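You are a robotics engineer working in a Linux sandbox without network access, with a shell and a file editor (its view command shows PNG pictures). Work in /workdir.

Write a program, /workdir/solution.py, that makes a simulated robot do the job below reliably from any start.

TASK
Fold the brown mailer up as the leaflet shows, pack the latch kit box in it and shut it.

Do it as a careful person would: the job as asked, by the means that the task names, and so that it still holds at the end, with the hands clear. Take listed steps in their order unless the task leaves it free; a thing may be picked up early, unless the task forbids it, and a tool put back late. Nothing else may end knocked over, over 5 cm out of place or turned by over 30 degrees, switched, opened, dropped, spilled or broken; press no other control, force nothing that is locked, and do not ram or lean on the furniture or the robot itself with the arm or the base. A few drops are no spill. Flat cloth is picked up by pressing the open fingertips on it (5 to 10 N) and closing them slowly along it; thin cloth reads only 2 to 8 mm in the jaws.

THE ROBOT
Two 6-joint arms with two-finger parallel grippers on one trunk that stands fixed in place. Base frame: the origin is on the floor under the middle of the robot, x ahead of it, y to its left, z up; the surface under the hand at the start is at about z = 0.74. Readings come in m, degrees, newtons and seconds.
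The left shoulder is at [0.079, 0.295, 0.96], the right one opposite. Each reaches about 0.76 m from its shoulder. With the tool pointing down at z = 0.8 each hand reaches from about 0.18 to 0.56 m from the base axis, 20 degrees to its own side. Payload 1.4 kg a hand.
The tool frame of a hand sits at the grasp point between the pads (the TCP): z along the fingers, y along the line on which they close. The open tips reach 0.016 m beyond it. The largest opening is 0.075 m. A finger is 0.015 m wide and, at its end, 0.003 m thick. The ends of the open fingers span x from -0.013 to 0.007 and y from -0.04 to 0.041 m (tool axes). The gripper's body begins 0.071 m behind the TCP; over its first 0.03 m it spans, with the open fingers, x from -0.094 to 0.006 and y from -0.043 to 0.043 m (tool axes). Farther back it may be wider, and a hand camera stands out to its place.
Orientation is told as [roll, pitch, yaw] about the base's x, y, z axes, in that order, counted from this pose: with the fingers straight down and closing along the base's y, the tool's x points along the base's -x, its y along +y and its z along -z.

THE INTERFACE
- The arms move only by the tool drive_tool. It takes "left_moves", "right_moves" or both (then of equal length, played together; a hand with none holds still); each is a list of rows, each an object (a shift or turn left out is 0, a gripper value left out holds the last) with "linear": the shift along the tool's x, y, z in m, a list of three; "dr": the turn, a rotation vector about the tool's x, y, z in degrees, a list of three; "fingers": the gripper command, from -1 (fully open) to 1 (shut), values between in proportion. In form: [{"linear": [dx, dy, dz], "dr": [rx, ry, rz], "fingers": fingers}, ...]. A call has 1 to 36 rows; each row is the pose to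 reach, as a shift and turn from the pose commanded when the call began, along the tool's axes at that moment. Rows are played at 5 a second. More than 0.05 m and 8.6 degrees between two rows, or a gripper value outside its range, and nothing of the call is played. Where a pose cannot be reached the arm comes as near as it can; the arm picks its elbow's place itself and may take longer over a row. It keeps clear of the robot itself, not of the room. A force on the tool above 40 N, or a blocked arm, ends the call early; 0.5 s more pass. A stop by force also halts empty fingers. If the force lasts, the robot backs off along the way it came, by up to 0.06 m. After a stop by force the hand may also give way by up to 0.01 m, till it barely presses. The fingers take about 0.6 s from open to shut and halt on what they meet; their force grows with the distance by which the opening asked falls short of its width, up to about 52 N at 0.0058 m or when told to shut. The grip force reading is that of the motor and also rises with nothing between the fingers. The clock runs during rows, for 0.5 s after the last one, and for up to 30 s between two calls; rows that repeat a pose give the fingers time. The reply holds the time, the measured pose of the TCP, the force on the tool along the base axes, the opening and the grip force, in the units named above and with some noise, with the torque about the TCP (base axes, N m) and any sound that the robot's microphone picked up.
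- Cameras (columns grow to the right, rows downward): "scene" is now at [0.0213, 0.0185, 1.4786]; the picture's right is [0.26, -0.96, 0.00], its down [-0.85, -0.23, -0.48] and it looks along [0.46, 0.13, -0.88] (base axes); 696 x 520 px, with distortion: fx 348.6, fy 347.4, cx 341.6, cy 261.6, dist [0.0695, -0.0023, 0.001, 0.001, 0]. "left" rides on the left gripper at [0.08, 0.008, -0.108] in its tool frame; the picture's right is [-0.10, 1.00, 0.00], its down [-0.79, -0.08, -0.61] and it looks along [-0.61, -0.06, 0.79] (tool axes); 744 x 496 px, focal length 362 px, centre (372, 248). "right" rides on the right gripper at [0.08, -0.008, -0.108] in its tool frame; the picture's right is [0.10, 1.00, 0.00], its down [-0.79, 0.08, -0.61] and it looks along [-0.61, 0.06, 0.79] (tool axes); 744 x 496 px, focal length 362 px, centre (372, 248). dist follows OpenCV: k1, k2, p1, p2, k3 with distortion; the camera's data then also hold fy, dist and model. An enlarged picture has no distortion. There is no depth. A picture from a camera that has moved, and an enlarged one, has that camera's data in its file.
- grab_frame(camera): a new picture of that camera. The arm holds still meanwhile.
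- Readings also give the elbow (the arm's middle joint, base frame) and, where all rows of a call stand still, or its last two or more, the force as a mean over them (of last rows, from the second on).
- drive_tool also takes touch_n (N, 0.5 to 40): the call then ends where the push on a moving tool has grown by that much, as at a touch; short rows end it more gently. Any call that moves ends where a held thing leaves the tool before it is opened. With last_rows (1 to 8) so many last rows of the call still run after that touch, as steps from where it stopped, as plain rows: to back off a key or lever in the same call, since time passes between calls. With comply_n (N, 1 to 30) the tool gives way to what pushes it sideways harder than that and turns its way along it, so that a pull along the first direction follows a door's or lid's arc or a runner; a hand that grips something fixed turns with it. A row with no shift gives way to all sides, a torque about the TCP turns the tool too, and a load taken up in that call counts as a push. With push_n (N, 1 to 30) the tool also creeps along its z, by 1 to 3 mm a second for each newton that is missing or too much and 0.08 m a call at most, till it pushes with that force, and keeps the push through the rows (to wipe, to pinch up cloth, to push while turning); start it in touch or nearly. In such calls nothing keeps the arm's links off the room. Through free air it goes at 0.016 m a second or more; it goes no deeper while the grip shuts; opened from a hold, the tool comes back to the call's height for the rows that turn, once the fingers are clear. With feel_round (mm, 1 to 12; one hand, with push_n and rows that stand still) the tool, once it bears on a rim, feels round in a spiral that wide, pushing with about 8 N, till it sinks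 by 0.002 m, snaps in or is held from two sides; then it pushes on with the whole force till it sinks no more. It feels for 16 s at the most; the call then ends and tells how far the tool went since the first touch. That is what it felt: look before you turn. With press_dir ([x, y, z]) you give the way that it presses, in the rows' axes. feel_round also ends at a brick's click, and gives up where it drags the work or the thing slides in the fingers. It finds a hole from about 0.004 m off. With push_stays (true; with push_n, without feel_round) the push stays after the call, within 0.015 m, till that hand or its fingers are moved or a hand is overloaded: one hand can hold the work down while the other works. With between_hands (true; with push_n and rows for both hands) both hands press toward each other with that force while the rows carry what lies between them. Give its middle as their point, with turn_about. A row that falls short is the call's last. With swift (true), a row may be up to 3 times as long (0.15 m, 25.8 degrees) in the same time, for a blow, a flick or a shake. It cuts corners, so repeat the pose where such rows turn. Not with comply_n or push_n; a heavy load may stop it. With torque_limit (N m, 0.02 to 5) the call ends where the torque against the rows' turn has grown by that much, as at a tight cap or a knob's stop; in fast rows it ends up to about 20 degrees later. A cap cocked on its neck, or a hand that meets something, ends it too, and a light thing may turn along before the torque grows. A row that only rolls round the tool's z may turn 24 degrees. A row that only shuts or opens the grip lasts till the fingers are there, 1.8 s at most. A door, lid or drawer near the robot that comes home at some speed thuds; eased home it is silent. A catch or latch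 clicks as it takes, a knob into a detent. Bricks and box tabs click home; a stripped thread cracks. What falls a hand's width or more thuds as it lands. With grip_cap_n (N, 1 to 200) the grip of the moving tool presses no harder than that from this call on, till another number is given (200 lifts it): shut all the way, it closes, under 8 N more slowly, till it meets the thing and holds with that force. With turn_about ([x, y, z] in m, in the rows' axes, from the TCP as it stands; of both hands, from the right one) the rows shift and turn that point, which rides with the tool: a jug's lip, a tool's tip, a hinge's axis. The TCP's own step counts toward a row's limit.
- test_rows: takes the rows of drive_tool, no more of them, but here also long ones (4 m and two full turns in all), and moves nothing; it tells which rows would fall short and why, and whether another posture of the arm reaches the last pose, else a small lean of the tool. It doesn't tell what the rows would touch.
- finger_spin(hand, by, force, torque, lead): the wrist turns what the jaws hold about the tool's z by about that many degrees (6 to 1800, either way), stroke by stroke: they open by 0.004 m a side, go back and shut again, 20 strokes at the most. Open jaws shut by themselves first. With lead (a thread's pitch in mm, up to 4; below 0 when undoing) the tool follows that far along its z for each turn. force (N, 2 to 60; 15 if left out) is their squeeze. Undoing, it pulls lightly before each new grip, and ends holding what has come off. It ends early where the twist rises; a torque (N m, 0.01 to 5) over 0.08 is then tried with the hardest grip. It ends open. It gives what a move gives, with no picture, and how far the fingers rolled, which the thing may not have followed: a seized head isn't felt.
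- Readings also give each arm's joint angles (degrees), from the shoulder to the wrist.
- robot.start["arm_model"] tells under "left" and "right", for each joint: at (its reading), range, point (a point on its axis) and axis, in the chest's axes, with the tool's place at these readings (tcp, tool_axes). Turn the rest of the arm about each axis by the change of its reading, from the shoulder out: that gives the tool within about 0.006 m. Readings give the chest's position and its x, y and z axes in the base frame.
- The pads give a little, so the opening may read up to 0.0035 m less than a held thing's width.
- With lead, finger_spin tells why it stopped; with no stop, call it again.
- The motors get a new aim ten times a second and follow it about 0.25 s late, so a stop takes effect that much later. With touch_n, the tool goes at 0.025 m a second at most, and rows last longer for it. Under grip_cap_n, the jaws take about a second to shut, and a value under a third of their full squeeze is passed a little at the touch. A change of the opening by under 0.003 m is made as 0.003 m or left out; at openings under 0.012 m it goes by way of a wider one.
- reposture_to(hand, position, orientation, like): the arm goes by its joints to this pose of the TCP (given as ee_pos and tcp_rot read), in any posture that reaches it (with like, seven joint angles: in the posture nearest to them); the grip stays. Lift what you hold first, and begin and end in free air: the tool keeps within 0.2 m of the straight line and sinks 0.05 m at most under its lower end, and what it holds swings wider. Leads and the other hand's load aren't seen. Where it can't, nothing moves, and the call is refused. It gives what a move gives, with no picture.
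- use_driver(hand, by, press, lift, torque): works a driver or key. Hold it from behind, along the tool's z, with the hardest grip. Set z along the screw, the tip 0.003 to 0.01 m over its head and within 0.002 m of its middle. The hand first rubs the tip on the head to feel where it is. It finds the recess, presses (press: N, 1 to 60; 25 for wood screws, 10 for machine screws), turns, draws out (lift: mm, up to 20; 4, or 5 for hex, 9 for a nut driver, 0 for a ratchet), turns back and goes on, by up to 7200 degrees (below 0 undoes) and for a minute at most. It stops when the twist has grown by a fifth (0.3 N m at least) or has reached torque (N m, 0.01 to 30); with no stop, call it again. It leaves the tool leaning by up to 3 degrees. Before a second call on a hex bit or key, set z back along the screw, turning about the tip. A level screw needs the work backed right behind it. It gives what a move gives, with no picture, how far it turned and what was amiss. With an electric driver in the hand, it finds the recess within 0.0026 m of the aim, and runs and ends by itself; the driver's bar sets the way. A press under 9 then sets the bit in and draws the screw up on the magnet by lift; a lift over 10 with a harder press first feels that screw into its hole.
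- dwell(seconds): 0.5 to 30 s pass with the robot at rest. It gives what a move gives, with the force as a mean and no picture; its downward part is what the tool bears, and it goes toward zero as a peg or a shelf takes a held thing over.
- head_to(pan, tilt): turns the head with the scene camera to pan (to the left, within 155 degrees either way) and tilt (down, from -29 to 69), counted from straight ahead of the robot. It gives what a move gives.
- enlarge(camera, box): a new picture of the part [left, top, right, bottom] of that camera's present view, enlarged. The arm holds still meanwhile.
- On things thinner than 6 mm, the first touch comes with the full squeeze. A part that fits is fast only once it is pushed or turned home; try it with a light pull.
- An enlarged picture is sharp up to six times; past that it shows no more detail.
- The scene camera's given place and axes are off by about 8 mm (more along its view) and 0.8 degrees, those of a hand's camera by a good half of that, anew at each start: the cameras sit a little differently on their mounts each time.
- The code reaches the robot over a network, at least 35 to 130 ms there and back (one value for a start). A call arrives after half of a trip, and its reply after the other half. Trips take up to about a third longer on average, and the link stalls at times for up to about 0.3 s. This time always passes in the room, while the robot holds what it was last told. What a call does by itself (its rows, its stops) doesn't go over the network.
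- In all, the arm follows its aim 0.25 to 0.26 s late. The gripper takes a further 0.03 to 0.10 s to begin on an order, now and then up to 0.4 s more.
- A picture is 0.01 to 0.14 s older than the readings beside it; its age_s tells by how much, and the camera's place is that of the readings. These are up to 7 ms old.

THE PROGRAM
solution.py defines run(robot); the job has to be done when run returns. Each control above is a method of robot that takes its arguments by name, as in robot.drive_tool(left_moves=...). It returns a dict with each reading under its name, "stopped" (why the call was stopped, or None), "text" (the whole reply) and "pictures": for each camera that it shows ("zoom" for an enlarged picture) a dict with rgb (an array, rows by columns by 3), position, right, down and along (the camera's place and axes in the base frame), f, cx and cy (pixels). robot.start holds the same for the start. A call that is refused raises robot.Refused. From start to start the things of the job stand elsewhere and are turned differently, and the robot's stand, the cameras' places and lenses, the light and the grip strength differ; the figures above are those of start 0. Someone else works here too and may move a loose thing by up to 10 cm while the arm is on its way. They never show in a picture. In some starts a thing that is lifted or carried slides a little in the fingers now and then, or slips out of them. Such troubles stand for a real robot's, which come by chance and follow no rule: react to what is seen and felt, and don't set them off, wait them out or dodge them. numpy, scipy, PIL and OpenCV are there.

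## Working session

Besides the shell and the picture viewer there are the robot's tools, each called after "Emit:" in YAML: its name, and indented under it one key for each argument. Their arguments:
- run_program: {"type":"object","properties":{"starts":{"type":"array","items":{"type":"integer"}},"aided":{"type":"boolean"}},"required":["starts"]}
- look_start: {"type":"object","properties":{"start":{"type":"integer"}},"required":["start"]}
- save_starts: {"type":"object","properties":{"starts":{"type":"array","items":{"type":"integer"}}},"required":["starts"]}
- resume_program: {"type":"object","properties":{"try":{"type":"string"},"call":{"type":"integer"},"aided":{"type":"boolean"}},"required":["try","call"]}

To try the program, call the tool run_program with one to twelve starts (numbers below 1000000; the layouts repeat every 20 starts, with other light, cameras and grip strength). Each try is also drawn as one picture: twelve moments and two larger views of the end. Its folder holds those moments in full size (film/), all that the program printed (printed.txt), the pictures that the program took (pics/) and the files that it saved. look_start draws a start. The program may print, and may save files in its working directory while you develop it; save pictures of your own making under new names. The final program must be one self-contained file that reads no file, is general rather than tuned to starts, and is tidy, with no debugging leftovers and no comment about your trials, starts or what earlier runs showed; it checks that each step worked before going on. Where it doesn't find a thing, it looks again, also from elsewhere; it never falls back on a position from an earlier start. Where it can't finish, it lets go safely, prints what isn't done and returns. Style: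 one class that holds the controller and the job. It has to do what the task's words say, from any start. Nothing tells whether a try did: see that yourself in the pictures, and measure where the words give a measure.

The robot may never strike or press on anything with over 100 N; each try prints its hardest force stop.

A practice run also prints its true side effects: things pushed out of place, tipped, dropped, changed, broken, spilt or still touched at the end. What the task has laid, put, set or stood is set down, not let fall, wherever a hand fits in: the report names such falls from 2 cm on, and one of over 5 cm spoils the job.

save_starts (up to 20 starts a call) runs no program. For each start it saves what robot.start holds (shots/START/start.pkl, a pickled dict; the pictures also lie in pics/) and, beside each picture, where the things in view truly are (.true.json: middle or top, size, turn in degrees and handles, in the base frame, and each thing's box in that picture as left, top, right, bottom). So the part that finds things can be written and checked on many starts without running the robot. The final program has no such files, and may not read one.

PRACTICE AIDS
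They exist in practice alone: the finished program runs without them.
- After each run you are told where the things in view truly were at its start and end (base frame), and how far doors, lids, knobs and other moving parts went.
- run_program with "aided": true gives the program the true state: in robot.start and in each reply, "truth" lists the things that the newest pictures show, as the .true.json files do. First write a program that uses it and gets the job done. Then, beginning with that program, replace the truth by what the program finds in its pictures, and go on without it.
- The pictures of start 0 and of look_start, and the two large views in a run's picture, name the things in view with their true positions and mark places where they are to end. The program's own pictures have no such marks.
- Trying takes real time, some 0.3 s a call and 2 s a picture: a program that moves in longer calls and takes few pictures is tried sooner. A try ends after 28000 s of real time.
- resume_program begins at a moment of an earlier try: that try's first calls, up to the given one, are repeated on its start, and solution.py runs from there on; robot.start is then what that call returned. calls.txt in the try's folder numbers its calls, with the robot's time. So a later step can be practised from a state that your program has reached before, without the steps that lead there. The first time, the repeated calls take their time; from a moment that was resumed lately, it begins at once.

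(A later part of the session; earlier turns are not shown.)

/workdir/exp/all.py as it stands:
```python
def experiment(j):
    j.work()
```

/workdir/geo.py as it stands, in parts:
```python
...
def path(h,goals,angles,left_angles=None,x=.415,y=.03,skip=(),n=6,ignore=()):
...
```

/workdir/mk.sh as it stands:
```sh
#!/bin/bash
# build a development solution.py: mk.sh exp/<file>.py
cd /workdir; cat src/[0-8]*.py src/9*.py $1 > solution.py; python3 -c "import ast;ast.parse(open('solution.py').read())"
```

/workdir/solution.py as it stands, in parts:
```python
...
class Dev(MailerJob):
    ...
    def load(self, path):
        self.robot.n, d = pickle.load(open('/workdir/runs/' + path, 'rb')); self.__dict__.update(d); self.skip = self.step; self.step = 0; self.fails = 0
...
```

```bash
cd /workdir; cat src/20_control.py src/30_prepare.py
```

```text
class MailerJob:
    """The controller of the two arms, and the job."""

    def __init__(self, robot):
        self.robot = robot
        self.reply = robot.start
        self.arms = {hand: read_arm(robot.start, hand) for hand in HANDS}
        self.scene = robot.start["pictures"]["scene"]
        self.scene_error = np.zeros(6)
        self.frame = BLANK_PLACE.copy()
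        self.creases = dict(FLAT)
        self.holder = None
        self.high = False
        self.clicks = 0

    # ---- Moving ----

    def joints(self, hand):
        rough = np.radians(self.reply[hand + "_joint angles"])[JOINTS]
        return solve_joints(self.arms[hand], *read_pose(self.reply, hand), rough, as_read=True)[0]

    def gap(self, hand):
        return self.reply[hand + "_opening"] * 1000

    def where(self, hand):
        """Where the fingertips are, in the mailer's frame as that hand counts it."""
        arm = self.arms[hand]
        tip = true_pose(arm, self.joints(hand), arm.way)[0]
        return to_frame(self.frame, tip) * [SIDE[hand], 1, 1]

    def aimed(self, hand):
        """The goal that a hand was last given, without its push."""
        arm, mirror = self.arms[hand], np.array([SIDE[hand], 1, 1])
        tip, tool, _ = true_pose(arm, arm.aim, 0.0)
        axes = (turn([0, 0, self.frame[2]]) * mirror).T @ tool * [1, SIDE[hand], 1]
        return goal(to_frame(self.frame, tip) * mirror, axes, arm.opening * 1000)

    def in_base(self, hand, target):
        """A goal in the base frame. For the left hand, goals are mirrored: u runs to the left."""
        place, axes, opening, force = target
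        mirror = np.array([SIDE[hand], 1, 1])
        basis = turn([0, 0, self.frame[2]]) * mirror
        return (to_base(self.frame, place * mirror), basis @ axes * [1, SIDE[hand], 1],
                opening / 1000, np.r_[basis @ force[:3], SIDE[hand] * basis @ force[3:]])

    def lead(self, hand, plan):
        """Rows of (joint command, opening) for a plan of (joint aim, opening, force). Each joint
        is led by its lag and by what the force bends it."""
        arm, rows = self.arms[hand], []
        for q, arm.opening, arm.force in plan:
            arm.way = np.clip(arm.way + (q - arm.aim) / 0.002, -1, 1)
            lead = LAG * arm.way + arm.force @ error_terms(arm, q, 0.0)[2] / STIFFNESS
            arm.aim, arm.sent = q, np.clip(q + lead, *(arm.limits + [0.005, -0.005]).T)
            rows.append((arm.sent, arm.opening))
        return rows

    def hear(self, reply):
        self.reply = reply
        self.clicks += str(reply.get("heard")).count("click")

    def send(self, rows, options):
        """One call of the robot. Tells why it was cut short, if it was."""
        moves = {hand + "_moves": [] for hand in rows}
        for hand in rows:
            arm = self.arms[hand]
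            origin, axes = arm.command
            for q, opening in rows[hand]:
                arm.command = chain(arm, q)[:2]
                moves[hand + "_moves"].append({
                    "linear": (axes.T @ (arm.command[0] - origin)).tolist(),
                    "dr": np.degrees(turn_vector(axes.T @ arm.command[1])).tolist(),
                    "fingers": float(np.clip(1 - opening / 0.0375, -1, 1))})
        try:
            self.hear(self.robot.drive_tool(**moves, **options))
        except self.robot.Refused as refusal:
            return str(refusal)
        return self.reply["stopped"] or "out of reach" in self.reply["text"] and "a pose was out of reach"

    def play(self, plans, **options):
        """Play the hands' plans. The robot stops whenever card slides from between two pads;
        unless that card was meant to be held, the move is taken up again."""
        carrying, resumed = self.has_kit(), 0
        starts = {hand: arm.sent for hand, arm in self.arms.items()}
        rows = split_rows(self.arms, starts, {hand: self.lead(hand, plans[hand]) for hand in plans})
        while count := len(next(iter(rows.values()))):
            done = int(np.ceil(count / np.ceil(count / 36)))
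            trouble = self.send({hand: rows[hand][:done] for hand in rows}, options)
            if not trouble:
                rows = {hand: rows[hand][done:] for hand in rows}
                continue
            starts = {hand: self.joints(hand) for hand in HANDS}
            for hand, arm in self.arms.items():
                arm.command = read_pose(self.reply, hand)
            slid, resumed = re.search(r"row (\d+).*held thing left", trouble), resumed + 1
            if not slid or carrying or resumed > 4 or self.holder and self.gap(self.holder) < 0.5:
                for hand, arm in self.arms.items():
                    arm.aim = arm.sent = starts[hand]
                    arm.way, arm.force = np.zeros(6), np.zeros(6)
                raise Setback(trouble)
            rows = split_rows(self.arms, starts, {
                hand: rows.get(hand, [(arm.sent, arm.opening)] * count)[int(slid[1]) - 1:]
                for hand, arm in self.arms.items()})

    def posture(self, hand, tip, tool, near):
        q, miss = solve_joints(self.arms[hand], tip, tool, near)
        if miss > 0.02:
            raise Setback(f"the {hand} arm does not reach its place")
        return q

    def move(self, speed=80.0, **goals):
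        """Move hands in straight lines through goals of the mailer's frame, at `speed` mm a
        second. Two hands reach their goals in step."""
        plans = {hand: [] for hand in goals}
        state = {hand: (*true_pose(self.arms[hand], self.arms[hand].aim, 0.0)[:2],
                        self.arms[hand].opening, self.arms[hand].force) for hand in goals}
        for k in range(max(len(way) for way in goals.values())):
            ends, count = {}, 1
            for hand, way in goals.items():
                ends[hand] = self.in_base(hand, way[min(k, len(way) - 1)])
                length = np.linalg.norm(ends[hand][0] - state[hand][0]) * 1000
                angle = np.linalg.norm(turn_vector(ends[hand][1] @ state[hand][1].T))
                count = max(count, length / (speed * ROW_TIME), np.degrees(angle) / 6,
                            abs(ends[hand][2] - state[hand][2]) / 0.02,
                            np.linalg.norm(ends[hand][3] - state[hand][3]) / 2)
            count = int(np.ceil(count - 0.01))
            for hand, plan in plans.items():
                (p0, r0, o0, f0), (p1, r1, o1, f1) = state[hand], ends[hand]
                spin = turn_vector(r1 @ r0.T)
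                for share in np.arange(1, count + 1) / count:
                    q = self.posture(hand, p0 + share * (p1 - p0), turn(share * spin) @ r0,
                                     plan[-1][0] if plan else self.arms[hand].aim)
                    plan.append((q, o0 + share * (o1 - o0), f0 + share * (f1 - f0)))
            state = ends
        self.play(plans)

    def grip(self, hand, opening, cap=200):
        """Set a hand's jaws (mm), squeezing with `cap` N at most."""
        arm = self.arms[hand]
        self.play({hand: [(arm.aim, opening / 1000, arm.force)]}, grip_cap_n=cap)

    def swing(self, **goals):
        """Move arms by their joints to (joint aims, opening in mm)."""
        count = 1
        for hand, (q, _) in goals.items():
            arm = self.arms[hand]
            poses = [chain(arm, step)[:2] for step in np.linspace(arm.aim, q, 11)]
            for (p0, r0), (p1, r1) in zip(poses, poses[1:]):
                count = max(count, 10 * np.linalg.norm(p1 - p0) / 0.036,
                            10 * np.degrees(np.linalg.norm(turn_vector(r1 @ r0.T))) / 6.5)
        self.play({hand: [(step, opening / 1000, np.zeros(6))
                          for step in np.linspace(self.arms[hand].aim, q, int(np.ceil(count)) + 1)[1:]]
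                   for hand, (q, opening) in goals.items()})

    def reach(self, **goals):
        """Swing hands through free air to one goal each."""
        self.swing(**{hand: (self.posture(hand, *self.in_base(hand, target)[:2], self.arms[hand].at),
                             target[2]) for hand, target in goals.items()})

    def park(self, *hands):
        """Take hands to their own sides, out of the scene camera's view of the work."""
        self.swing(**{hand: (self.posture(hand, np.array([0.24, -0.44 * SIDE[hand], 0.95]), TOOL_DOWN,
                                          self.arms[hand].at), 0.0) for hand in hands})

    def wait(self, seconds):
        self.hear(self.robot.dwell(seconds=seconds))

    def let_go(self):
        """Ease off, open the jaws, draw both hands back along their fingers, and park them."""
        with suppress(Setback):
            if self.has_kit():
                self.set_kit_aside()
        for hand in sorted(HANDS, key=lambda hand: hand == self.holder):
            with suppress(Setback):
                self.move(**{hand: [self.aimed(hand)]})
                if self.gap(hand) > 1:
                    self.grip(hand, min(self.gap(hand) + 12, 75))
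            for shift, back in ((0, 0, 5), 50), ((20, 0, 20), 40), ((20, 0, 50), 0):
                with suppress(Setback):
                    if self.aimed(hand)[0][2] < 190:
                        self.move(**{hand: [shifted(self.aimed(hand), shift, back)]})
            with suppress(Setback):
                self.park(hand)
            self.settle(hand)
        self.holder = None

    def settle(self, hand):
        """Give an arm its command outright, which a stopped move leaves in doubt."""
        arm = self.arms[hand]
        tcp, tool = chain(arm, arm.sent)[:2]
        angles = Rotation.from_matrix(tool @ TOOL_DOWN).as_euler("xyz", degrees=True)
        with suppress(self.robot.Refused):
            self.reply = self.robot.reposture_to(
                hand=hand, position=tcp.tolist(), orientation=angles.tolist(),
                like=self.reply[hand + "_joint angles"])
            arm.command = tcp, tool

    # ---- Looking ----

    def look(self, points, margin=12):
        """An enlarged, corrected picture of the scene round some points of the base frame."""
        pixels = project(moved(self.scene, self.scene_error), points)
        low, high = pixels.min(0) - margin, pixels.max(0) + margin
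        size = np.array([4, 3]) * max(29, *((high - low) / [4, 3]))
        size = np.minimum(size, [692, 519])
        corner = np.clip((low + high - size) / 2, 0, [696, 520] - size)
        box = [int(v) for v in (*corner, *(corner + size))]
        picture = self.robot.enlarge(camera="scene", box=box)["pictures"]["zoom"]
        return moved(picture, self.scene_error)

    def turn_head(self, pan, tilt):
        if np.abs(np.subtract(self.reply["head pan, tilt"], (pan, tilt))).max() > 1:
            self.reply = self.robot.head_to(pan=pan, tilt=tilt)
            self.scene = self.robot.grab_frame(camera="scene")["pictures"]["scene"]

    def capsules(self):
        """Rough shapes round both arms: two ends and a radius each."""
        shapes = []
        for hand, arm in self.arms.items():
            q = self.joints(hand)
            tip, tool, _ = true_pose(arm, q, 0.0)
            points, axes = chain(arm, q)[2:]
            in_tool = [((-52, 0, -105), (-52, 0, -190), 58), ((73, 0, -130), (-20, 0, -130), 17),
                       ((-51, -25, -100), (-51, 25, -100), 58), ((73, 0, -130), (73, 0, -130), 30)]
            for y in np.array([1, -1]) * (self.gap(hand) / 2 + 3):
                in_tool += [((-6, y, -3), (-16, y, -60), 12), ((-18, y, -35), (-45, y, -70), 28)]
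            shapes += [(tip + tool @ a / 1000, tip + tool @ b / 1000, r / 1000) for a, b, r in in_tool]
            shapes += [(points[2], points[3], 0.06), (points[3], points[4], 0.05),
                       (points[4] - 0.07 * axes[4], points[4] + 0.07 * axes[4], 0.045)]
        return shapes

    def measure(self, frame, shape, loose, reaches=(24, 14, 9, 5)):
        """Fit the mailer near a frame, as it was or with some creases bent to `shape`. Tells
        whether the picture bears the fit out."""
        guesses = [self.creases] + [{**self.creases, **shape}] * bool(shape)
        extent = np.vstack([to_base(frame, pose_model(creases)[2]) for creases in guesses])
        view = make_view(self.look(extent), self.capsules())
        fit = fit_mailer(view, frame, guesses, loose, reaches)
        self.note("measure", view, fit)
        if agreement(view, *fit) < 0.7:
            return False
        self.frame, self.creases = fit
        self.frame[2] = (self.frame[2] + 1.5 * np.pi) % (2 * np.pi) - 1.5 * np.pi
        return True

    def locate(self, shape=None):
        """Measure the mailer where it should be."""
        shape = shape or {}
        standing = [wall for wall in ("front", "back") if self.creases[wall] > 20 and wall not in shape]
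        if not self.measure(self.frame, shape, [*shape, *standing], (14, 9, 5)):
            raise Setback("the mailer is not as expected")

    def search(self, shape):
        """Look for the mailer, if need be all over the bench, with any crease at any angle."""
        if self.measure(self.frame, shape, [*FLAT]):
            return
        for pose in HEAD_POSES:
            self.turn_head(*pose)
            frames = search_mailer(self.look(BENCH), self.frame, self.creases)
            if any(self.measure(frame, shape, [*FLAT]) for frame in [*frames, self.frame]):
                self.turn_head(*HEAD_POSES[0])
                return
        raise Unfinished("the mailer was lost from sight")

    def find_blank(self):
        """Find the flat blank, and correct the scene camera by its known shape."""
        self.scene_error = np.zeros(6)
        for pose in HEAD_POSES:
            self.turn_head(*pose)
            for frame in search_mailer(self.look(BENCH), BLANK_PLACE, FLAT):
                fit = fit_blank(self.look(to_base(frame, lifted(BLANK, 0))), frame,
                                [0.008] * 3 + [0.012] * 3 + [0.05, 0.05, 0.2], (24, 16, 8, 4, 3))
                if fit and fit.share > 0.7 and fit.count > 200:
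                    self.frame, self.scene_error, self.creases = fit.frame, fit.camera, dict(FLAT)
                    self.note("blank")
                    return
        raise Unfinished("the flat mailer was not found")

    def view_postures(self, hand):
        """Varied postures in which a hand's camera sees the blank."""
        arm, postures = self.arms[hand], []
        centre = to_base(self.frame, (25 * SIDE[hand], 35, 0))
        outward = unit((centre - arm.points[0]) * [1, 1, 0])
        for roll, lean, side in ((-75, 20, 0), (-40, 35, -25), (0, 10, 0), (0, 40, 0),
                                 (40, 30, 25), (75, 20, 0), (100, 35, -15)):
            for extra in sorted(range(-45, 45, 5), key=abs):
                along = (turn(outward * np.radians(side * SIDE[hand]))
                         @ (outward * np.tan(np.radians(lean + extra)) - [0, 0, 1]))
                tool = tool_axes(along, -outward) @ turn([0, 0, np.radians(roll * SIDE[hand])])
                sight = tool @ unit([-0.38, 0, 0.92])
                tip = centre - 0.31 * sight - tool @ ([0.08, 0, -0.108] - TIP)
                q, miss = solve_joints(arm, tip, tool, arm.at)
                room = np.hypot(*(centre - 0.31 * sight - arm.points[0])[:2])
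                if miss < 0.001 and tip[2] > TABLE + 0.07 and tip[0] > 0.2 and room > 0.145:
                    postures.append(q)
                    break
        return postures

    def calibrate(self, hand):
        """Learn an arm's errors from its camera's views of the flat blank."""
        arm, views = self.arms[hand], []
        for q in self.view_postures(hand):
            self.swing(**{hand: (q, 75.0)})
            self.wait(0.5)
            picture = self.robot.grab_frame(camera=hand)["pictures"][hand]
            fit = fit_blank(picture, self.frame, [0.03] * 3 + [0.1] * 3 + [1e-6] * 3,
                            (40, 30, 20, 12, 6, 3, 3), gripper_mask(hand))
            views.append((picture, fit, self.joints(hand), arm.way.copy()))
        self.park(hand)
        self.note("views", views)
        good = [view for view in views if view[1] and view[1].share > 0.75]
        if len(good) < 4:
            raise Setback(f"the {hand} camera did not make out the mailer")
        tcp, tool = chain(arm, views[0][2])[:2]
        seen = find_fingertips([view[0] for view in views], tool)
        if seen is None:
            raise Setback(f"the {hand} camera did not make out the fingertips")
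        error, misses = fit_errors(arm, good, tool.T @ (seen - tcp))
        self.note("calibration", hand, misses * 1000, tool.T @ (seen - tcp) * 1000)
        if np.median(misses) > 0.002:
            raise Setback(f"the views of the {hand} camera do not agree")
        arm.error = error

    # ---- The kit box ----

    def find_kit(self):
        """The kit box's frame, from a wide picture and a close one."""
        for pose in HEAD_POSES:
            self.turn_head(*pose)
            kit = fit_kit(self.look(BENCH))
            if kit is not None:
                kit = fit_kit(self.look(kit_corners(kit), 25), kit[:2])
            if kit is not None:
                self.turn_head(*HEAD_POSES[0])
                self.note("kit", kit)
                return kit
        raise Unfinished("the kit box was not found")

    def over_kit(self, kit, height, opening=0.0, lean=(0, 0)):
        """The right hand's goal above a kit box, with the jaws across its short side. It leans
        about the tool's x and y."""
        axes = leaning(0, 0, np.degrees(kit[2] - self.frame[2])) @ turn([*lean, 0])
        place = to_frame(self.frame, to_base(kit, (0, 0, height + 25 * abs(lean[0]))))
        return goal(place + axes[:, 0] * 7, axes, opening)

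    def plan_grip(self, kit):
        """The kit box's frame taken the handier way round, and the lean that the reach demands."""
        arm, options = self.arms["right"], []
        for yaw in kit[2], kit[2] + np.pi:
            frame = np.array([*kit[:2], yaw])
            tip, tool = self.in_base("right", self.over_kit(frame, 25))[:2]
            q, miss = solve_joints(arm, tip, tool, arm.at)
            lean = turn_vector(tool.T @ true_pose(arm, q, 0.0)[1])[:2]
            options.append((miss - 0.001 * np.cos(yaw - KIT_PLACE[2]), frame, lean))
        return min(options, key=lambda option: option[0])[1:]

    def has_kit(self):
        return self.arms["right"].opening == 0 and abs(self.gap("right") - KIT[1]) < 5

    def take_kit(self, kit):
        """Grip the kit box and lift it just clear. Tells the lean that it keeps in the jaws."""
        kit, lean = self.plan_grip(kit)
        self.reach(right=self.over_kit(kit, 85, 75, lean))
        now = fit_kit(self.look(kit_corners(kit), 60), kit[:2])
        self.note("hover", now, lean)
        if now is not None and (np.hypot(*(now - kit)[:2]) > 0.008 or abs(np.sin(now[2] - kit[2])) > 0.2):
            raise Setback("the kit box has been moved")
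        self.move(right=[self.over_kit(kit, 40, 75, lean)])
        self.move(40, right=[self.over_kit(kit, 8, 75, lean)])
        if self.where("right")[2] > self.aimed("right")[0][2] + 7:
            raise Setback("a finger came down on the kit box")
        self.grip("right", 0, 30)
        self.note("gripped")
        if not self.has_kit():
            raise Setback("the kit box was missed")
        self.carry_kit(self.over_kit(kit, 24, 0, lean))
        return lean * [0, 1]

    def carry_kit(self, *goals):
        self.move(right=goals)
        if not self.has_kit():
            raise Setback("the kit box slipped")

    def set_kit_aside(self, lean=(0, 0)):
        """Set the held kit box down at its waiting place, by way of the front if the box is up."""
        place, axes = self.aimed("right")[:2]
        if self.creases["right inner"] > 45 and place[0] < 200:
            self.carry_kit(*(goal(at, axes) for at in ((*place[:2], 92), *KIT_ROUTE[1::-1])))
        self.carry_kit(self.over_kit(KIT_PLACE, 24, 0, lean), self.over_kit(KIT_PLACE, 14, 0, lean))
        self.move(20, right=[self.over_kit(KIT_PLACE, 8, 0, lean)])
        self.grip("right", 75)
        self.move(right=[self.over_kit(KIT_PLACE, 70, 75, lean)])

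    def clear_kit(self):
        """Take the kit box out of the way of the folding."""
        kit = self.find_kit()
        if np.hypot(*(kit - KIT_PLACE)[:2]) > 0.015 or abs(np.sin(kit[2] - KIT_PLACE[2])) > 0.25:
            self.set_kit_aside(self.take_kit(kit))
            self.park("right")
            return False
        return True

    # ---- Placing the mailer ----

    def is_at(self, target, slack=1.0):
        return np.all(np.abs(self.frame - target) < slack * np.array([0.007, 0.015, 0.045]))

    def drag(self, target):
        """Slide the mailer toward a frame under two fingertips on its flat side flaps."""
        start = self.frame

        def place(hand, share, w):
            spot = to_base(start + share * (target - start), (135 * SIDE[hand], 20, w))
            return to_frame(start, spot) * [SIDE[hand], 1, 1]

        def at(hand, share, w, press=0.0, pull=0.0):
            axes = turn([0, 0, SIDE[hand] * (target[2] - start[2])]) @ leaning(170, 25, -15)
            way = unit(place(hand, share + 0.1, w) - place(hand, share, w))
            return goal(place(hand, share, w), axes, 0, (pull * way - [0, 0, press]) * loads[hand])

        # The finger that has farther to go presses harder, or the card would stay behind it.
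        ways = {hand: np.linalg.norm(place(hand, 1, 0) - place(hand, 0, 0)) for hand in HANDS}
        loads = {hand: 3 + 7 * way / max(ways.values()) for hand, way in ways.items()}
        self.reach(**{hand: at(hand, 0, 70) for hand in HANDS})
        self.move(150, **{hand: [at(hand, 0, 12)] for hand in HANDS})
        self.move(30, **{hand: [at(hand, 0, 3), at(hand, 0, 3, 1)] for hand in HANDS})
        self.move(max(20, max(ways.values()) / 4),
                  **{hand: [at(hand, k, 3, 1, 0.55) for k in (0.1, 0.4, 0.8, 1.1)] for hand in HANDS})
        self.move(**{hand: [at(hand, 1.05, 3), at(hand, 1.05, 70)] for hand in HANDS})
        self.frame = target.copy()
        if not self.measure(self.frame, {}, []):
            self.park(*HANDS)
            self.search({})

    def square_up(self, slack=1.0):
        """Bring the mailer, while its side flaps lie flat, to where both arms reach all round it."""
        for count in range(8):
            if self.is_at(BLANK_PLACE, max(slack, count / 2)):
                return
            self.drag(BLANK_PLACE)
            self.note("dragged")
        raise Setback("the mailer did not slide to its place")
```

```bash
cd /workdir; cat src/40_fold.py src/50_shut.py
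```

```text
    # ---- Holding ----

    def pin(self, hand, u, v, force, opening):
        """Pin the card to the table with two fingertips, so that it cannot turn either."""
        axes = leaning(180, 45, 0)
        self.move(150, **{hand: [goal((u + 30, v, 100), axes, opening), goal((u, v, 12), axes, opening)]})
        self.move(30, **{hand: [goal((u, v, 3.5), axes, opening),
                                goal((u, v, 3.5), axes, opening, (0, 0, -force))]})

    def unpin(self, hand):
        here = self.aimed(hand)
        self.move(40, **{hand: [here, shifted(here, (0, 0, 12))]})
        self.move(150, **{hand: [shifted(here, (30, 0, 97))]})

    def clamp_front(self, hand):
        """Grip the front wall, which then stands upright in the jaws."""
        axes = leaning(180, 45, 0)
        self.reach(**{hand: goal((90, -64, 110), axes, 50)})
        self.locate()
        self.move(**{hand: [goal((45, -64, 75), axes, 50), goal((40, -64, 38), axes, 50)]})
        self.move(**{hand: [goal((40, -62, 38), axes, 25), by_front()]})
        self.move(**{hand: [by_front(), by_front(), by_front(press=8)]})
        if self.gap(hand) < 0.5:
            raise Setback("the front wall was missed")

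    def unclamp_front(self, hand):
        axes = leaning(180, 45, 0)
        self.move(**{hand: [by_front()]})
        self.grip(hand, 30)
        self.move(**{hand: [goal((45, -60, 75), axes, 30), goal((80, -60, 110), axes, 30)]})

    def take_lid(self, hand):
        """Grip the upright lid, above its wing if that is folded."""
        high = self.creases[hand + " wing"] > 45
        back = min(self.creases["back"] + self.creases["lid"] / 2, 90)
        around = by_lid(high, back=back, opening=70)
        self.reach(**{hand: shifted(around, back=100)})
        self.move(**{hand: [around, by_lid(high, back=back, opening=10)]})
        self.grip(hand, 0, 4)
        self.move(50, **{hand: [by_lid(high, back=(back + 88.5) / 2), by_lid(high)]})
        self.grip(hand, 0)
        self.note("lid")
        if self.gap(hand) < 0.5:
            raise Setback("the lid was missed")
        self.move(**{hand: [by_lid(high, press=8)]})
        self.leave_lid()
        self.holder, self.high = hand, high

    def leave_lid(self):
        if self.holder:
            hand, self.holder = self.holder, None
            self.move(50, **{hand: [by_lid(self.high)]})
            self.grip(hand, 70)
            self.move(150, **{hand: [shifted(by_lid(self.high, opening=70), back=100)]})

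    def steady(self, hand, place):
        """Have a hand hold the mailer by its lid, and slide it to a place."""
        if self.holder != hand:
            self.take_lid(hand)
            self.locate({"back": 88.5})
        aim = place + [0.008, 0, 0] * np.sign(place - self.frame)
        for _ in range(3):
            if self.is_at(place, 1.3):
                break
            self.move(**{hand: [by_lid(self.high)]})
            self.frame = aim.copy()
            self.move(40, **{hand: [by_lid(self.high)]})
            self.locate()
            aim += 0.7 * (place - self.frame)
        self.move(**{hand: [by_lid(self.high, press=8)]})
        self.note("steady")

    # ---- Folding ----

    def sweep(self, hand, path, angles, limit=2.0):
        """Push a panel round its crease. `path` gives the hand's goal and the panel's axes at
        an angle; the push is adapted to how far the soft wrist stays behind."""
        extra = np.zeros(3)
        for first, last in zip(angles, angles[1:]):
            goals = []
            for angle in np.linspace(first, last, 3)[1:]:
                target, axes = path(angle)
                goals.append(goal(*target[:3], target[3][:3] + axes @ extra))
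            self.move(50, **{hand: goals})
            behind = axes.T @ (target[0] - self.where(hand))
            extra = np.clip(extra + 0.1 * behind, np.negative(limit), limit)
            self.note("sweep", last, behind)

    def prise_front(self, hand):
        """Crease the flat front wall with one hand, so that it keeps a gap: one fingertip pins
        the card behind the crease, the other pad squeezes the wall's edge and is swung up."""
        span, hinge = 70.5, np.array([-1.0, 0, 0])
        pin = np.array([55, -121.8 + span, CARD])

        def at(angle, press, gap, rise=0.0, share=1.0):
            end = on_panel("front", (55, -121.8, 0), front=angle) - [0, max(gap, 0), 0]
            axes, middle = tool_axes(cross(end - pin, hinge), -hinge), (pin + end) / 2
            twist = cross(pin - middle, np.array([0, 0, -press / 1000])) * share
            return goal(middle - axes[:, 2] + [0, 0, rise], axes, span + gap, (0, 0, -press),
                        twist + 0.1 * min(angle / 13, 1) * hinge)

        self.reach(**{hand: at(0, 0, 4.5, 80)})
        self.locate()
        for _ in range(4):
            self.move(150, **{hand: [at(0, 0, 4.5, 40), at(0, 0, 4.5, 8)]})
            self.move(20, **{hand: [at(0, 0, 4.5), at(0, 20, 4.5, share=0.3)]})
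            self.grip(hand, span - 12, 12)
            self.note("bite")
            self.move(**{hand: [at(0, 22, -12, share=0.6)]})
            self.move(**{hand: [at(angle, 22, -12) for angle in range(6, 37, 6)]})
            self.note("prised")
            self.grip(hand, span + 4.5)
            self.move(60, **{hand: [at(36, 6, 4.5), at(36, 0, 4.5, share=0), at(36, 0, 4.5, 40, 0)]})
            self.locate({"front": 20})
            if self.creases["front"] > 20:
                return
        raise Setback("the front wall's edge kept slipping off the pad")

    def raise_front(self, hand, other):
        """Get a pad under the front wall's edge, and fold the wall well past upright."""
        axes = turn([np.radians(12), 0, 0]) @ leaning(180, 15, 0)

        def at(angle, push=1.0):
            slope = np.radians(max(78, angle))
            face = folded("front", {"front": angle})[0]
            place = (on_panel("front", (65, -121.8, 0), front=angle)
                     + 12 * np.array([0, np.cos(slope), -np.sin(slope)]))
            force = push * face @ [0, np.interp(angle, (20, 70), (3.5, 0)),
                                   np.interp(angle, (132, 146), (3.5, 8))]
            return pad(place, axes, 40, force, facing=-1), face

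        self.square_up(2)
        if self.creases["front"] < 20:
            self.park(other)
            self.prise_front(hand)
        first = max(20, self.creases["front"] - 10)
        start = at(first, 0)[0]
        self.reach(**{hand: shifted(start, (0, -8, 50)), other: goal((70, 36, 100), leaning(180, 45, 0))})
        self.pin(other, 40, 34, 17, 36)
        self.move(**{hand: [shifted(start, (0, -8, 0))]})
        self.move(20, **{hand: [goal(*start[:3], (0, 3, 0))]})
        self.sweep(hand, at, [first] + [a for a in (30, 45, 60, 75, 90, 110, 130, 140, 147) if a > first])
        self.wait(CREASE_TIME)
        self.note("over")
        self.move(60, **{hand: [at(a, max(a - 85, 0) / 55)[0] for a in range(130, 69, -10)]})
        self.move(**{hand: [shifted(at(70)[0], (0, -5, 60))]})
        self.unpin(other)

    def raise_back(self, hand, other):
        """Tip the mailer by its front wall to get a finger under the lid's wing, and lift by
        that. Then fold the back wall over by the lid, the other hand holding clear of it."""
        def under(u, w, tilt):
            return poke(np.array([u, 198, w]), np.zeros(3), leaning(172, tilt, -95))

        def at(angle, push=1.0, u=66):
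            angles = {"back": angle, "lid": 6 * push}
            face = folded("lid", angles)[0]
            axes = leaning(172, np.interp(angle, (10, 20, 75, 120), (74, 78, 78, 66)), -95)
            place = on_panel("lid", (u, 192, 0), **angles)
            return poke(place, face[:, 2], axes, push * face @ [0.3, -0.4, 1.8]), face

        if self.creases["back"] < 20:
            self.square_up(2)
            self.reach(**{hand: under(175, 70, 60)})
            self.clamp_front(other)
            self.move(**{hand: [under(160, 8, 60)], other: [by_front(10)]})
            self.note("tipped")
            self.move(50, **{hand: [under(120, 10, 63), under(90, 17, 68), under(76, 22, 72)]})
            self.unclamp_front(other)
            self.pin(other, 25, 0, 15, 40)
            self.locate({"back": 8, hand + " wing": 15})
            self.sweep(hand, lambda angle: at(angle, u=76), [5, 20, 30, 45, 60, 75], (0, 0, 2))
            self.move(60, **{hand: [at(a, max(a - 35, 0) / 40, 76)[0] for a in range(66, 20, -9)]})
            self.unpin(other)
            self.locate({"back": 30})
            if self.creases["back"] < 15:
                raise Setback("the finger did not get under the lid")
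            first = 21
        else:
            first = min(self.creases["back"] - 10, 66)
            self.reach(**{hand: shifted(at(first, 0, 175)[0], (0, 0, 30)),
                          other: goal((195, 0, 100), leaning(180, 45, 0))})
            self.move(**{hand: [at(first, 0, 150)[0], at(first, 0)[0]]})
        self.pin(other, 165, 0, 20, 70)
        self.move(60, **{hand: [at(a, max(a - 35, 0) / 40)[0] for a in np.linspace(first, 75, 7)]})
        self.sweep(hand, at, [75, 90, 105, 120, 132, 142], (0, 0, 2))
        self.wait(CREASE_TIME)
        self.note("over")
        self.move(**{hand: [at(a, max(a - 80, 0) / 60)[0] for a in range(130, 69, -10)]})
        self.move(**{hand: [shifted(at(70)[0], (100, 5, 10))]})
        self.unpin(other)

    def fold_flap(self, hand, flap):
        """Fold an ear or a wing well past square with a fingertip, and let it spring back."""
        place, first, last, force = FLAP_PUSHES[flap]
        self.steady(OTHER[hand], FLAP_PLACE)
        stand = {"front": self.creases["front"], "back": 89 if flap == "wing" else 87}

        def at(angle, push=1.0):
            angles = {**stand, flap: angle}
            face = folded(flap, angles)[0]
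            axes = leaning(*(np.array(first) + np.subtract(last, first) * max(angle, 0) / 142))
            return poke(on_panel(flap, place, **angles), face[:, 2], axes, force * push * face[:, 2]), face

        behind = min(self.creases[f"{hand} {flap}"], 0) - 18
        start = at(behind, 0)[0]
        self.reach(**{hand: shifted(start, (60, -10 * (flap != "front_ear"), 40 * (flap != "wing")))})
        self.move(**{hand: [shifted(start, (25, 0, 5)), start]})
        self.sweep(hand, at, [behind, 15, 45, 75, 100, 120, 135, 144], 1.5)
        self.wait(CREASE_TIME)
        self.note("over")
        self.move(**{hand: [at(a, max(a - 80, 0) / 60)[0] for a in range(130, 59, -10)]})
        self.move(150, **{hand: [shifted(at(60)[0], (60, 0, 30))]})

    def right_front(self, hand):
        """Nudge the front wall upright."""
        def at(angle, push=0.0):
            face = folded("front", {"front": angle})[0]
            return poke(on_panel("front", (55, -111, 0), front=angle), face[:, 2],
                        leaning(165, 35, 0), push * face[:, 2])

        self.reach(**{hand: shifted(at(62), (30, 0, 50))})
        self.move(**{hand: [at(62)]})
        self.move(30, **{hand: [at(77, 0.3), at(92, 0.8), at(92, 0.8)]})
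        self.move(60, **{hand: [at(75), shifted(at(62), (30, 0, 50))]})
        self.note("righted")

    def lift_side(self, hand):
        """Tip the mailer to get a finger under a side flap, and stand the flap up."""
        other = OTHER[hand]
        if self.creases["front"] < 83:
            self.right_front(hand)
        # A wing that leans forward would catch the rising flap, so the lid leans back if it can.
        back = 76 if self.creases[other + " outer"] < 45 else 86
        axes = rolling(16)[0][1]
        self.reach(**{hand: goal((260, -5, 70), axes)})
        self.move(**{hand: [goal((245, -5, 9), axes)], other: [by_lid(tip=7, back=back)]})
        self.note("tipped")
        self.move(50, **{hand: [goal((210, -5, 9), axes), goal((207, -5, 25), axes)]})
        self.move(50, **{hand: [rolling(22)[0], rolling(26)[0]],
                         other: [by_lid(back=back), by_lid(back=back, press=8)]})
        self.sweep(hand, rolling, [26, 55, 85, 110, 120, 135], 1.0)
        self.move(**{other: [by_lid(press=8)]})

    def catch_side(self, hand, slope):
        """Get the jaws round a side flap that is rolled part of the way, and stand it up again."""
        place, axes, opening, _ = rolling(slope)[0]
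        lean = max(87 - self.creases[hand + " outer"], 0)
        goals = [tipped(goal(place, axes, min(opening + 12, 75)), share * lean) for share in (1, 0.5, 0)]
        self.reach(**{hand: shifted(goals[0], back=90)})
        self.move(50, **{hand: goals})
        self.note("caught")

    def roll_side(self, hand):
        """Roll a side flap over the ears into the box."""
        self.steady(OTHER[hand], BOX_PLACE)
        slope = min(82 + self.creases[hand + " top"] + self.creases[hand + " inner"], 245)
        if slope > 135:
            self.catch_side(hand, slope)
        else:
            self.lift_side(hand)
            slope = 135
        self.sweep(hand, rolling, [slope, *(s for s in (150, 165, 180, 200, 220) if s > slope), 245], 1.0)
        self.move(**{hand: [rolling(270)[0]]})
        self.note("closed")
        self.latch(hand)

    def latch(self, hand):
        """Pinch a rolled wall lightly, and press with the palm till both tabs have clicked."""
        axes = leaning(90, 45, -90)

        def at(w, opening, press=0.0):
            return goal((88.5, 25, w), axes, opening, (0, 0, -press), (0.04 * press, 0, 0))

        self.move(30, **{hand: [goal((88.5, -5, 18), leaning(90, 33, -90), 17), at(18, 17), at(16, 9)]})
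        for pinch, press in (3, 20), (7, 24), (3, 27):
            self.grip(hand, 0, pinch)
            self.move(20, **{hand: [at(10, 0, 4), at(8, 0, press), at(8, 0, press)]})
            self.note("pressed")
            self.move(20, **{hand: [at(12, 0)]})
            if self.clicks >= 2:
                break
        self.grip(hand, 25)
        self.move(**{hand: [shifted(at(12, 25), back=100), goal((190, -30, 110), axes, 25)]})
    # ---- Packing and shutting ----

    def is_packed(self):
        picture = self.look(to_base(self.frame, [(-100, -70, 0), (100, 70, 70)]), 25)
        for low in 25, 12, 0:
            kit = fit_kit(picture, self.frame[:2], low)
            if kit is not None:
                return np.all(np.abs(to_frame(self.frame, kit_corners(kit)))[:, :2] < (92, 66))
        return False

    def pack(self):
        """Carry the kit box round the front of the open wing, and set it down inside."""
        self.leave_lid()
        self.park(*HANDS)
        if self.is_packed():
            return True
        kit = self.find_kit()
        axes = leaning(90, 11, 0) @ turn([*self.take_kit(kit), 0])
        self.carry_kit(*(goal(place, axes) for place in KIT_ROUTE))
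        self.move(20, right=[goal((7, 3, 14), axes)])
        self.grip("right", 58)
        self.note("down")
        self.move(right=[goal(place, axes, 58) for place in ((7, 0, 60), (7, -5, 95), (190, -20, 110))])
        return False

    def crease_tuck(self, hand):
        """Pinch the tuck flap and roll it forward."""
        def at(angle, press=0.0, opening=0.0):
            place, crease = on_panel("tuck", (52, 272, CARD / 2), back=89.5, tuck=angle), [52, 60, 179]
            bend = press / 4 * min(angle / 13, 1)
            force = np.array([0, bend, -press])
            return goal(place, turn([np.radians(angle), 0, 0]) @ leaning(180, 58, 0), opening, force,
                        cross((crease - place) / 1000, force) + [0.16 * bend, 0, 0])

        self.park(OTHER[hand])
        self.steady(hand, LID_PLACE)
        self.move(50, **{hand: [by_lid(self.high)]})
        self.grip(hand, 16)
        self.holder = None
        self.move(**{hand: [at(0, 0, 16)]})
        self.grip(hand, 0)
        self.move(**{hand: [at(angle, 4) for angle in np.linspace(0, 86, 7)]})
        self.wait(CREASE_TIME)
        self.note("over")
        self.move(**{hand: [at(angle, (angle - 45) / 10) for angle in (75, 60, 45)]})
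        self.grip(hand, 20)
        self.move(**{hand: [shifted(at(45, 0, 20), back=70)]})

    def tuck_in(self, hand):
        """With one finger behind the lid and one on its flap, steer the flap into the box."""
        def at(slope):
            lid, far, roll, gap, *push = along(TUCK_COURSE, slope)
            place = on_panel("tuck", (15, 236.5 + far, 0), back=90.5, lid=lid, tuck=slope - lid)
            axes = turn([np.radians(roll), 0, 0]) @ leaning(180, 45, 0)
            face, origin = folded("lid", {"back": 90.5, "lid": lid})
            opening = (place - origin) @ face[:, 2] / (axes[:, 1] @ face[:, 2]) + gap
            return pad(place, axes, min(opening, 74), (0, *push), facing=-1), np.eye(3)

        self.move(**{hand: [shifted(at(25)[0], (60, 0, 40)), at(25)[0]]})
        self.sweep(hand, at, [25, 50, 72, 98, 112, 126, 144, 160, 175, 183], 1.0)

    def press_lid(self, hand):
        """Press the lid home."""
        def at(lid, far, roll, opening, push):
            face = folded("lid", {"back": 90.5, "lid": lid})[0]
            return pad(on_panel("lid", (15, 121.9 + far, 0), back=90.5, lid=lid),
                       turn([np.radians(roll), 0, 0]) @ leaning(180, 45, 0), opening, push * face[:, 2])

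        self.move(30, **{hand: [at(72, 62, 15, 70, 4)]})
        self.note("opened")
        self.move(30, **{hand: [at(80, 80, 5, 60, 4), at(90, 98, 0, 45, 5), at(91, 98, 0, 45, 9)]})
        self.wait(CREASE_TIME)
        self.note("pressed")
        self.move(30, **{hand: [at(90, 98, 0, 45, 0), at(75, 98, 0, 45, 0)]})
        self.move(**{hand: [goal((80, -40, 140), leaning(180, 45, 0), 45)]})

    def shut_lid(self, hand):
        self.tuck_in(hand)
        self.press_lid(hand)
        self.park(hand)
```

```bash
cd /workdir; cat src/60_job.py src/90_dev.py; cat sum.py
```

```text
    # ---- The job ----

    def achieve(self, what, action, *details, shape=None, least=None, clicks=0):
        """Repeat an action, which should bend some creases to `shape`, till they stay at `least`
        degrees and so many clicks were heard. An action that bends no crease tells by itself
        when it is done."""
        self.clicks = 0
        for _ in range(TRIES):
            self.note("step", what)
            try:
                done = action(*details)
                if shape:
                    self.locate(shape)
            except Setback as setback:
                self.note("setback", setback)
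                done = False
                self.let_go()
                self.search(shape or {})
            if shape:
                done = all(self.creases[name] > least for name in shape) and self.clicks >= clicks
            if done:
                return
        raise Unfinished(what)

    def survey(self):
        """Find the blank and calibrate both arms on it. Tells whether it lay still meanwhile."""
        self.park(*HANDS)
        self.find_blank()
        for hand in HANDS:
            self.calibrate(hand)
        before = self.frame
        self.locate()
        after = self.frame
        self.note("still", after - before)
        # What both arms seem to be off by is the scene camera's doing.
        shift = np.mean([arm.error[6:8] for arm in self.arms.values()], 0)
        for values in self.scene_error[:2], *(arm.error[6:8] for arm in self.arms.values()):
            values -= shift
        self.frame = before - [*shift, 0]
        self.note("blank")
        return np.abs(after - before).max() < 0.01 and np.hypot(*(after - before)[:2]) < 0.003

    def set_up(self):
        """Square the blank up, and calibrate the arms anew at its place."""
        self.square_up()
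        return self.survey()

    def work(self):
        self.achieve("the arms could not be calibrated", self.survey)
        self.achieve("the kit box could not be set aside", self.clear_kit)
        self.achieve("the blank could not be squared up", self.set_up)
        self.achieve("the front wall is not up", self.raise_front, "right", "left",
                     shape={"front": 85}, least=76)
        self.achieve("the back wall is not up", self.raise_back, "left", "right",
                     shape={"back": 82}, least=68)
        for hand in "right", "left":
            for ear in "back_ear", "front_ear":
                self.achieve(f"a {hand} ear is not folded in", self.fold_flap, hand, ear,
                             shape={f"{hand} {ear}": 85}, least=72)
        for hand in "left", "right":
            self.achieve(f"the {hand} side wall is not rolled in", self.roll_side, hand,
                         shape={f"{hand} {panel}": 90 for panel in ("outer", "top", "inner")},
                         least=65, clicks=2)
        self.achieve("the kit box is not packed", self.pack)
        for hand in "right", "left":
            self.achieve(f"the lid's {hand} wing is not folded", self.fold_flap, hand, "wing",
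                         shape={hand + " wing": 85}, least=76)
        self.achieve("the tuck flap is not folded", self.crease_tuck, "right", shape={"tuck": 47}, least=33)
        self.achieve("the lid is not shut", self.shut_lid, "right", shape={"lid": 90, "tuck": 90}, least=80)


import pickle, os, time, glob, traceback
np.set_printoptions(precision=1, suppress=True, linewidth=200)
SHORT={'front wall':'F','back wall':'B','lid':'lid','tuck flap':'tuck','left front ear':'eLF','right front ear':'eRF','left back ear':'eLB','right back ear':'eRB','left outer wall':'oL','right outer wall':'oR','left wall top':'tL','right wall top':'tR','left inner wall':'iL','right inner wall':'iR','left lid wing':'wL','right lid wing':'wR'}
NAME={'F':'front','B':'back','lid':'lid','tuck':'tuck'}
for _s,_h in (('L','left'),('R','right')):
    NAME.update({f'e{_s}F':_h+' front_ear',f'e{_s}B':_h+' back_ear','o'+_s:_h+' outer','t'+_s:_h+' top','i'+_s:_h+' inner','w'+_s:_h+' wing'})
def log(*a):
    with open('log.txt', 'a') as f: print(*a, file=f)
class Halt(Exception): pass
class Counting:
    def __init__(s, robot, n=0): s.r, s.n, s.start, s.Refused, s.truth = robot, n, robot.start, robot.Refused, {}
    def __getattr__(s, k):
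        f = getattr(s.r, k)
        def g(**kw):
            s.n += 1
            t0 = time.time(); r = f(**kw); t1 = time.time()
            with open('times.txt', 'a') as o: print(s.n, k, '%.2f %.2f %.2f %.1f' % (t0 - s.__dict__.get('t1', t0), t1 - t0, r.get('clock', -1), t1 % 86400), len(kw.get('left_moves') or kw.get('right_moves') or []), file=o)
            s.t1 = t1
            for t in r.get('truth', []) or []: s.truth[t['name']] = t
            if r.get('stopped') or 'out of reach' in r.get('text', ''): log('   STOPPED call', s.n, str(r['stopped'])[:90], [l[:300] for l in r['text'].split('\n') if 'stop' in l and 'stopped in' not in l or 'reach' in l])
            if r.get('heard'): log('   call', s.n, 'heard', str(r['heard'])[:200])
            return r
        return g
class Dev(MailerJob):
    skip = 0; stop_at = 99; max_fail = 4
    def save(self, name):
        pickle.dump((self.robot.n, {k: v for k, v in self.__dict__.items() if k not in ('robot','shots','skip','stop_at','max_fail')}), open(f'cp_{name}.pkl', 'wb'))
    def load(self, path):
        self.robot.n, d = pickle.load(open('/workdir/runs/' + path, 'rb')); self.__dict__.update(d); self.skip = self.step; self.step = 0; self.fails = 0
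    def achieve(self, what, *a, **k):
        self.step = self.__dict__.get('step', 0)
        if self.step >= self.stop_at: raise Halt
        if self.step >= self.skip:
            self.save(str(self.step)); log(f'=== {self.step} call {self.robot.n} t {self.reply["clock"]:.0f} real {time.time()-T0:.0f}: {what}'); self.first = True
            MailerJob.achieve(self, what, *a, **k)
        self.step += 1
    def note(self, tag, *a):
        if tag == 'step':
            if not self.first and (self.step not in (1, 11) or self.first is None):
                self.fails = self.__dict__.get('fails', 0) + 1; print('retry', self.step, a[0]); log('--- retry call', self.robot.n); self.save(f'{self.step}r{self.fails}')
                if self.fails > self.max_fail: raise Halt
            self.first = False if self.first else None
        elif tag == 'setback': print('setback', self.step, a[0]); log('SETBACK', a[0], [f.name for f in traceback.extract_tb(a[0].__traceback__)][1:]); self.ang('at setback'); self.snap('setback')
        elif tag == 'measure':
            view, (f, c) = a; t = self.angles(); tf = self.true_frame()
            wrong = ' '.join(f'{k}={c[NAME[k]]:.0f}/{v:.0f}' for k, v in t.items() if abs(c[NAME[k]] - v) > 4)
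            log(f'  measure {agreement(view, f, c):.2f} at {f*[1000,1000,57.3]}', '' if tf is None else f'err {(f-tf-self.__dict__.get("bias",0))*[1000,1000,57.3]}', wrong if t else ' '.join(f'{k}={c[v]:.0f}' for k, v in NAME.items() if abs(c[v] - self.creases[v]) > 3))
            self.keep(f'm{self.step}', view.picture, (f, c), view.clear)
        elif tag == 'blank':
            tf = self.true_frame(); self.bias = 0 if tf is None else self.frame - tf; log('blank', self.frame*[1000,1000,57.3], 'bias', self.bias*np.array([1000,1000,57.3]))
        elif tag == 'views': log('views', [v[1] and round(float(v[1].share), 2) for v in a[0]])
        elif tag in ('kit', 'hover'):
            k = self.robot.truth.get('latch kit box'); log(tag, a[0] if a[0] is None else a[0]*[1000,1000,57.3], k and (k['centre'], k['yaw'], k['tilt']), *[np.degrees(x) for x in a[1:]])
        elif tag == 'still': log(tag, a[0]*[1000,1000,57.3])
        elif tag == 'sweep': self.ang(f'{a[0]:.0f} {a[1].round().astype(int)}')
        elif a: log(tag, *a)
        else: self.ang(tag)
    def true_frame(self):
        if 'brown mailer' not in self.robot.truth: return None
        a = self.angles(); P = []; Q = []
        for n, t in self.robot.truth.items():
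            k = SHORT.get(n[13:])
            if k is None: continue
            s = 'L' if 'L' in k else 'R'; A = dict(front=a.get('F'), back=a.get('B'), lid=a.get('lid'), tuck=a.get('tuck'), front_ear=a.get(f'e{s}F'), back_ear=a.get(f'e{s}B'), outer=a.get('o' + s), top=a.get('t' + s), inner=a.get('i' + s), wing=a.get('w' + s))
            p, c = {'F': ('front', (0, -90.5)), 'B': ('back', (0, 90.5)), 'lid': ('lid', (0, 179)), 'tuck': ('tuck', (0, 265)), 'eF': ('front_ear', (116.5, -89)), 'eB': ('back_ear', (116.5, 89)), 'o': ('outer', (125, 0)), 't': ('top', (160.1, 0)), 'i': ('inner', (194.1, 0)), 'w': ('wing', (105.5, 177.5))}[k.replace('L', '').replace('R', '')]
            x = p
            while x and A[x] is not None: x = HINGES[x][0]
            if x or p in ('lid', 'tuck', 'wing'): continue
            P.append(on_panel(p, (*c, 1.4), **{k: v or 0 for k, v in A.items()}) * [-1 if s == 'L' else 1, 1, 1]); Q.append(t['centre'])
        P.append((0, 0, 1.4)); Q.append(self.robot.truth['brown mailer']['centre'])
        return least_squares(lambda x: (to_base(x, P) - Q)[:, :2].ravel() * 1000, self.frame).x
    def changed(self, h):
        L = self.__dict__.setdefault('_last', {}); p = np.r_[self.where(h), self.reply[h + '_ft_force'], self.gap(h) * 3]
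        if h in L and np.abs(L[h] - p).max() < 3: return False
        L[h] = p; return True
    def angles(self):
        return {SHORT.get(n[13:], n[13:]): t['now'] for n, t in self.robot.truth.items() if 'now' in t}
    def look(self, *a):
        self.robot.truth = {}
        return MailerJob.look(self, *a)
    def keep(self, tag, pic, fit=None, clear=None):
        with open('shots.pkl', 'ab') as f: pickle.dump((tag, {**pic, 'rgb': cv2.imencode('.png', pic['rgb'])[1]}, fit, None if clear is None else cv2.imencode('.png', clear)[1], self.angles(), self.true_frame()), f)
    def snap(self, tag, cam=None):
        self.keep(tag, self.robot.grab_frame(camera=cam)['pictures'][cam] if cam else self.look(to_base(self.frame, [(u, v, w) for u in (-230, 230) for v in (-125, 200) for w in (0, 120)]), 0))
    def ang(self, tag, full=False):
        old = self.__dict__.setdefault('_old', {})
        m = self.robot.truth.get('brown mailer'); a = self.angles(); f = m and self.true_frame() + self.__dict__.get('bias', 0)
        log(f'[{tag}]', ' '.join(f'{k}={a[k]:.{int(abs(a[k])<10)}f}' for k in sorted(a) if (abs(a[k]) > 1.5 if full else abs(a[k] - old.get(k, 0)) > 1.5) and not old.update({k: a[k]})), '|', m and '%.0f %.0f y%.1f' % (*to_frame(self.frame, [*f[:2], 0])[:2], np.degrees(f[2] - self.frame[2])) + (' UP%.0f t%.0f' % ((m['centre'][2] - .7415) * 1000, m['tilt']) if m['tilt'] > .9 else '') or '',
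              '|', *['%s:%.0f %.0f %.0f F(%.0f %.0f %.0f) o%.0f' % (h[0], *self.where(h), *(np.array(self.reply[h + "_ft_force"]) @ turn([0,0,self.frame[2]])*[SIDE[h],1,1]), self.gap(h)) for h in HANDS if self.where(h)[2] < 200 and self.changed(h)])
T0 = time.time()
def run(robot):
    if 'scene' in robot.start.get('pictures', {}) and 'arm_model' in robot.start: job = Dev(Counting(robot))
    else: job = Dev.__new__(Dev); job.robot = Counting(robot)
    try: experiment(job); print('DONE')
    except Halt: print('HALT at', job.step)
    except Unfinished as e: print('UNFINISHED', e); job.snap('unfinished')
    job.ang('end', True)
G=goal; O=leaning
"""sum.py RUN [grep]: one line per step of each start of a batch"""
import sys,glob,re
for d in sorted(glob.glob('runs/%03d_*'%int(sys.argv[1])),key=lambda d:int(d.split('start')[1])):
    L=open(d+'/log.txt').read().split('\n')
    if len(sys.argv)>2:
        print(d[9:],*[l.strip()[:170] for l in L if re.search(sys.argv[2],l)],sep='\n  '); continue
    steps=[l for l in L if l.startswith('===')]; print(d[9:],steps[-1][4:50],'|',[l for l in L if l.startswith('[end')][:1])
    for l in L:
        if l.startswith('==='): k=l.split()[1]
        if re.search('SETBACK|STOPPED|retry',l): print('    ',k,l.strip()[:150])
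```

```bash
cd /workdir; export OMP_NUM_THREADS=1; ./mk.sh exp/all.py; cat > /tmp/pk.py <<'E'
import sys,json,pickle
sys.path.insert(0,'/workdir')
import solution as S, numpy as np, cv2
from PIL import Image
for d,n,cp in (('080_start1','508_zoom','cp_11'),('080_start6','412_zoom','cp_11')):
    import glob
    print(glob.glob(f'runs/{d}/cp_*')[-4:])
    j=json.load(open(f'runs/{d}/pics/{n}.json'))
    print({k:j[k] for k in j if k!='things'})
E
python3 /tmp/pk.py; tail -5 runs/080_start1/log.txt; tail -5 runs/080_start6/log.txt
```

```text
['runs/080_start1/cp_7.pkl', 'runs/080_start1/cp_9.pkl', 'runs/080_start1/cp_4.pkl', 'runs/080_start1/cp_3r3.pkl']
{'position': [0.026, 0.0, 1.4805], 'right': [-0.0002, -1.0, 0.0], 'down': [-0.8655, 0.0002, -0.5009], 'along': [0.5009, -0.0001, -0.8655], 'f': 422.5, 'cx': 374.6, 'cy': 238.9, 'age_s': 0.03}
['runs/080_start6/cp_5.pkl', 'runs/080_start6/cp_7.pkl', 'runs/080_start6/cp_9.pkl', 'runs/080_start6/cp_4.pkl']
{'position': [0.0258, 0.0, 1.4804], 'right': [-0.0002, -1.0, 0.0], 'down': [-0.8667, 0.0002, -0.4988], 'along': [0.4988, -0.0001, -0.8667], 'f': 427.3, 'cx': 367.5, 'cy': 238.8, 'age_s': 0.035}
hover [ 432.  -227.8   81.8] ([0.433, -0.223, 0.754], 80.0, 0) [-0.  0.]
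[gripped]  | 0 0 y0.1 | r:258 34 6 F(-0 -0 2) o50
[down]  | -0 0 y0.2 | r:6 0 13 F(0 1 -1) o58
--- retry call 455
[end] eLB=90 eLF=90 eRF=90 iL=100 oL=90 tL=79 tR=70 wL=9.0 wR=-2.8 | -0 -0 y-0.1 |
kit [ 548.6 -229.7   61. ] ([0.55, -0.233, 0.754], 60.0, 0)
hover [ 549.  -229.5   60.8] ([0.55, -0.233, 0.754], 60.0, 0) [-0. -0.]
[gripped] wL=8.1 | 1 0 y-0.2 | r:268 123 4 F(-2 1 2) o50
[down] iR=83 oR=87 tR=62 | 0 -2 y0.9 | r:7 1 13 F(1 -1 -0) o58
[end] eLB=90 eLF=90 iL=90 oL=90 tL=90 tR=62 wL=8.1 | 0 -2 y0.8 |
```

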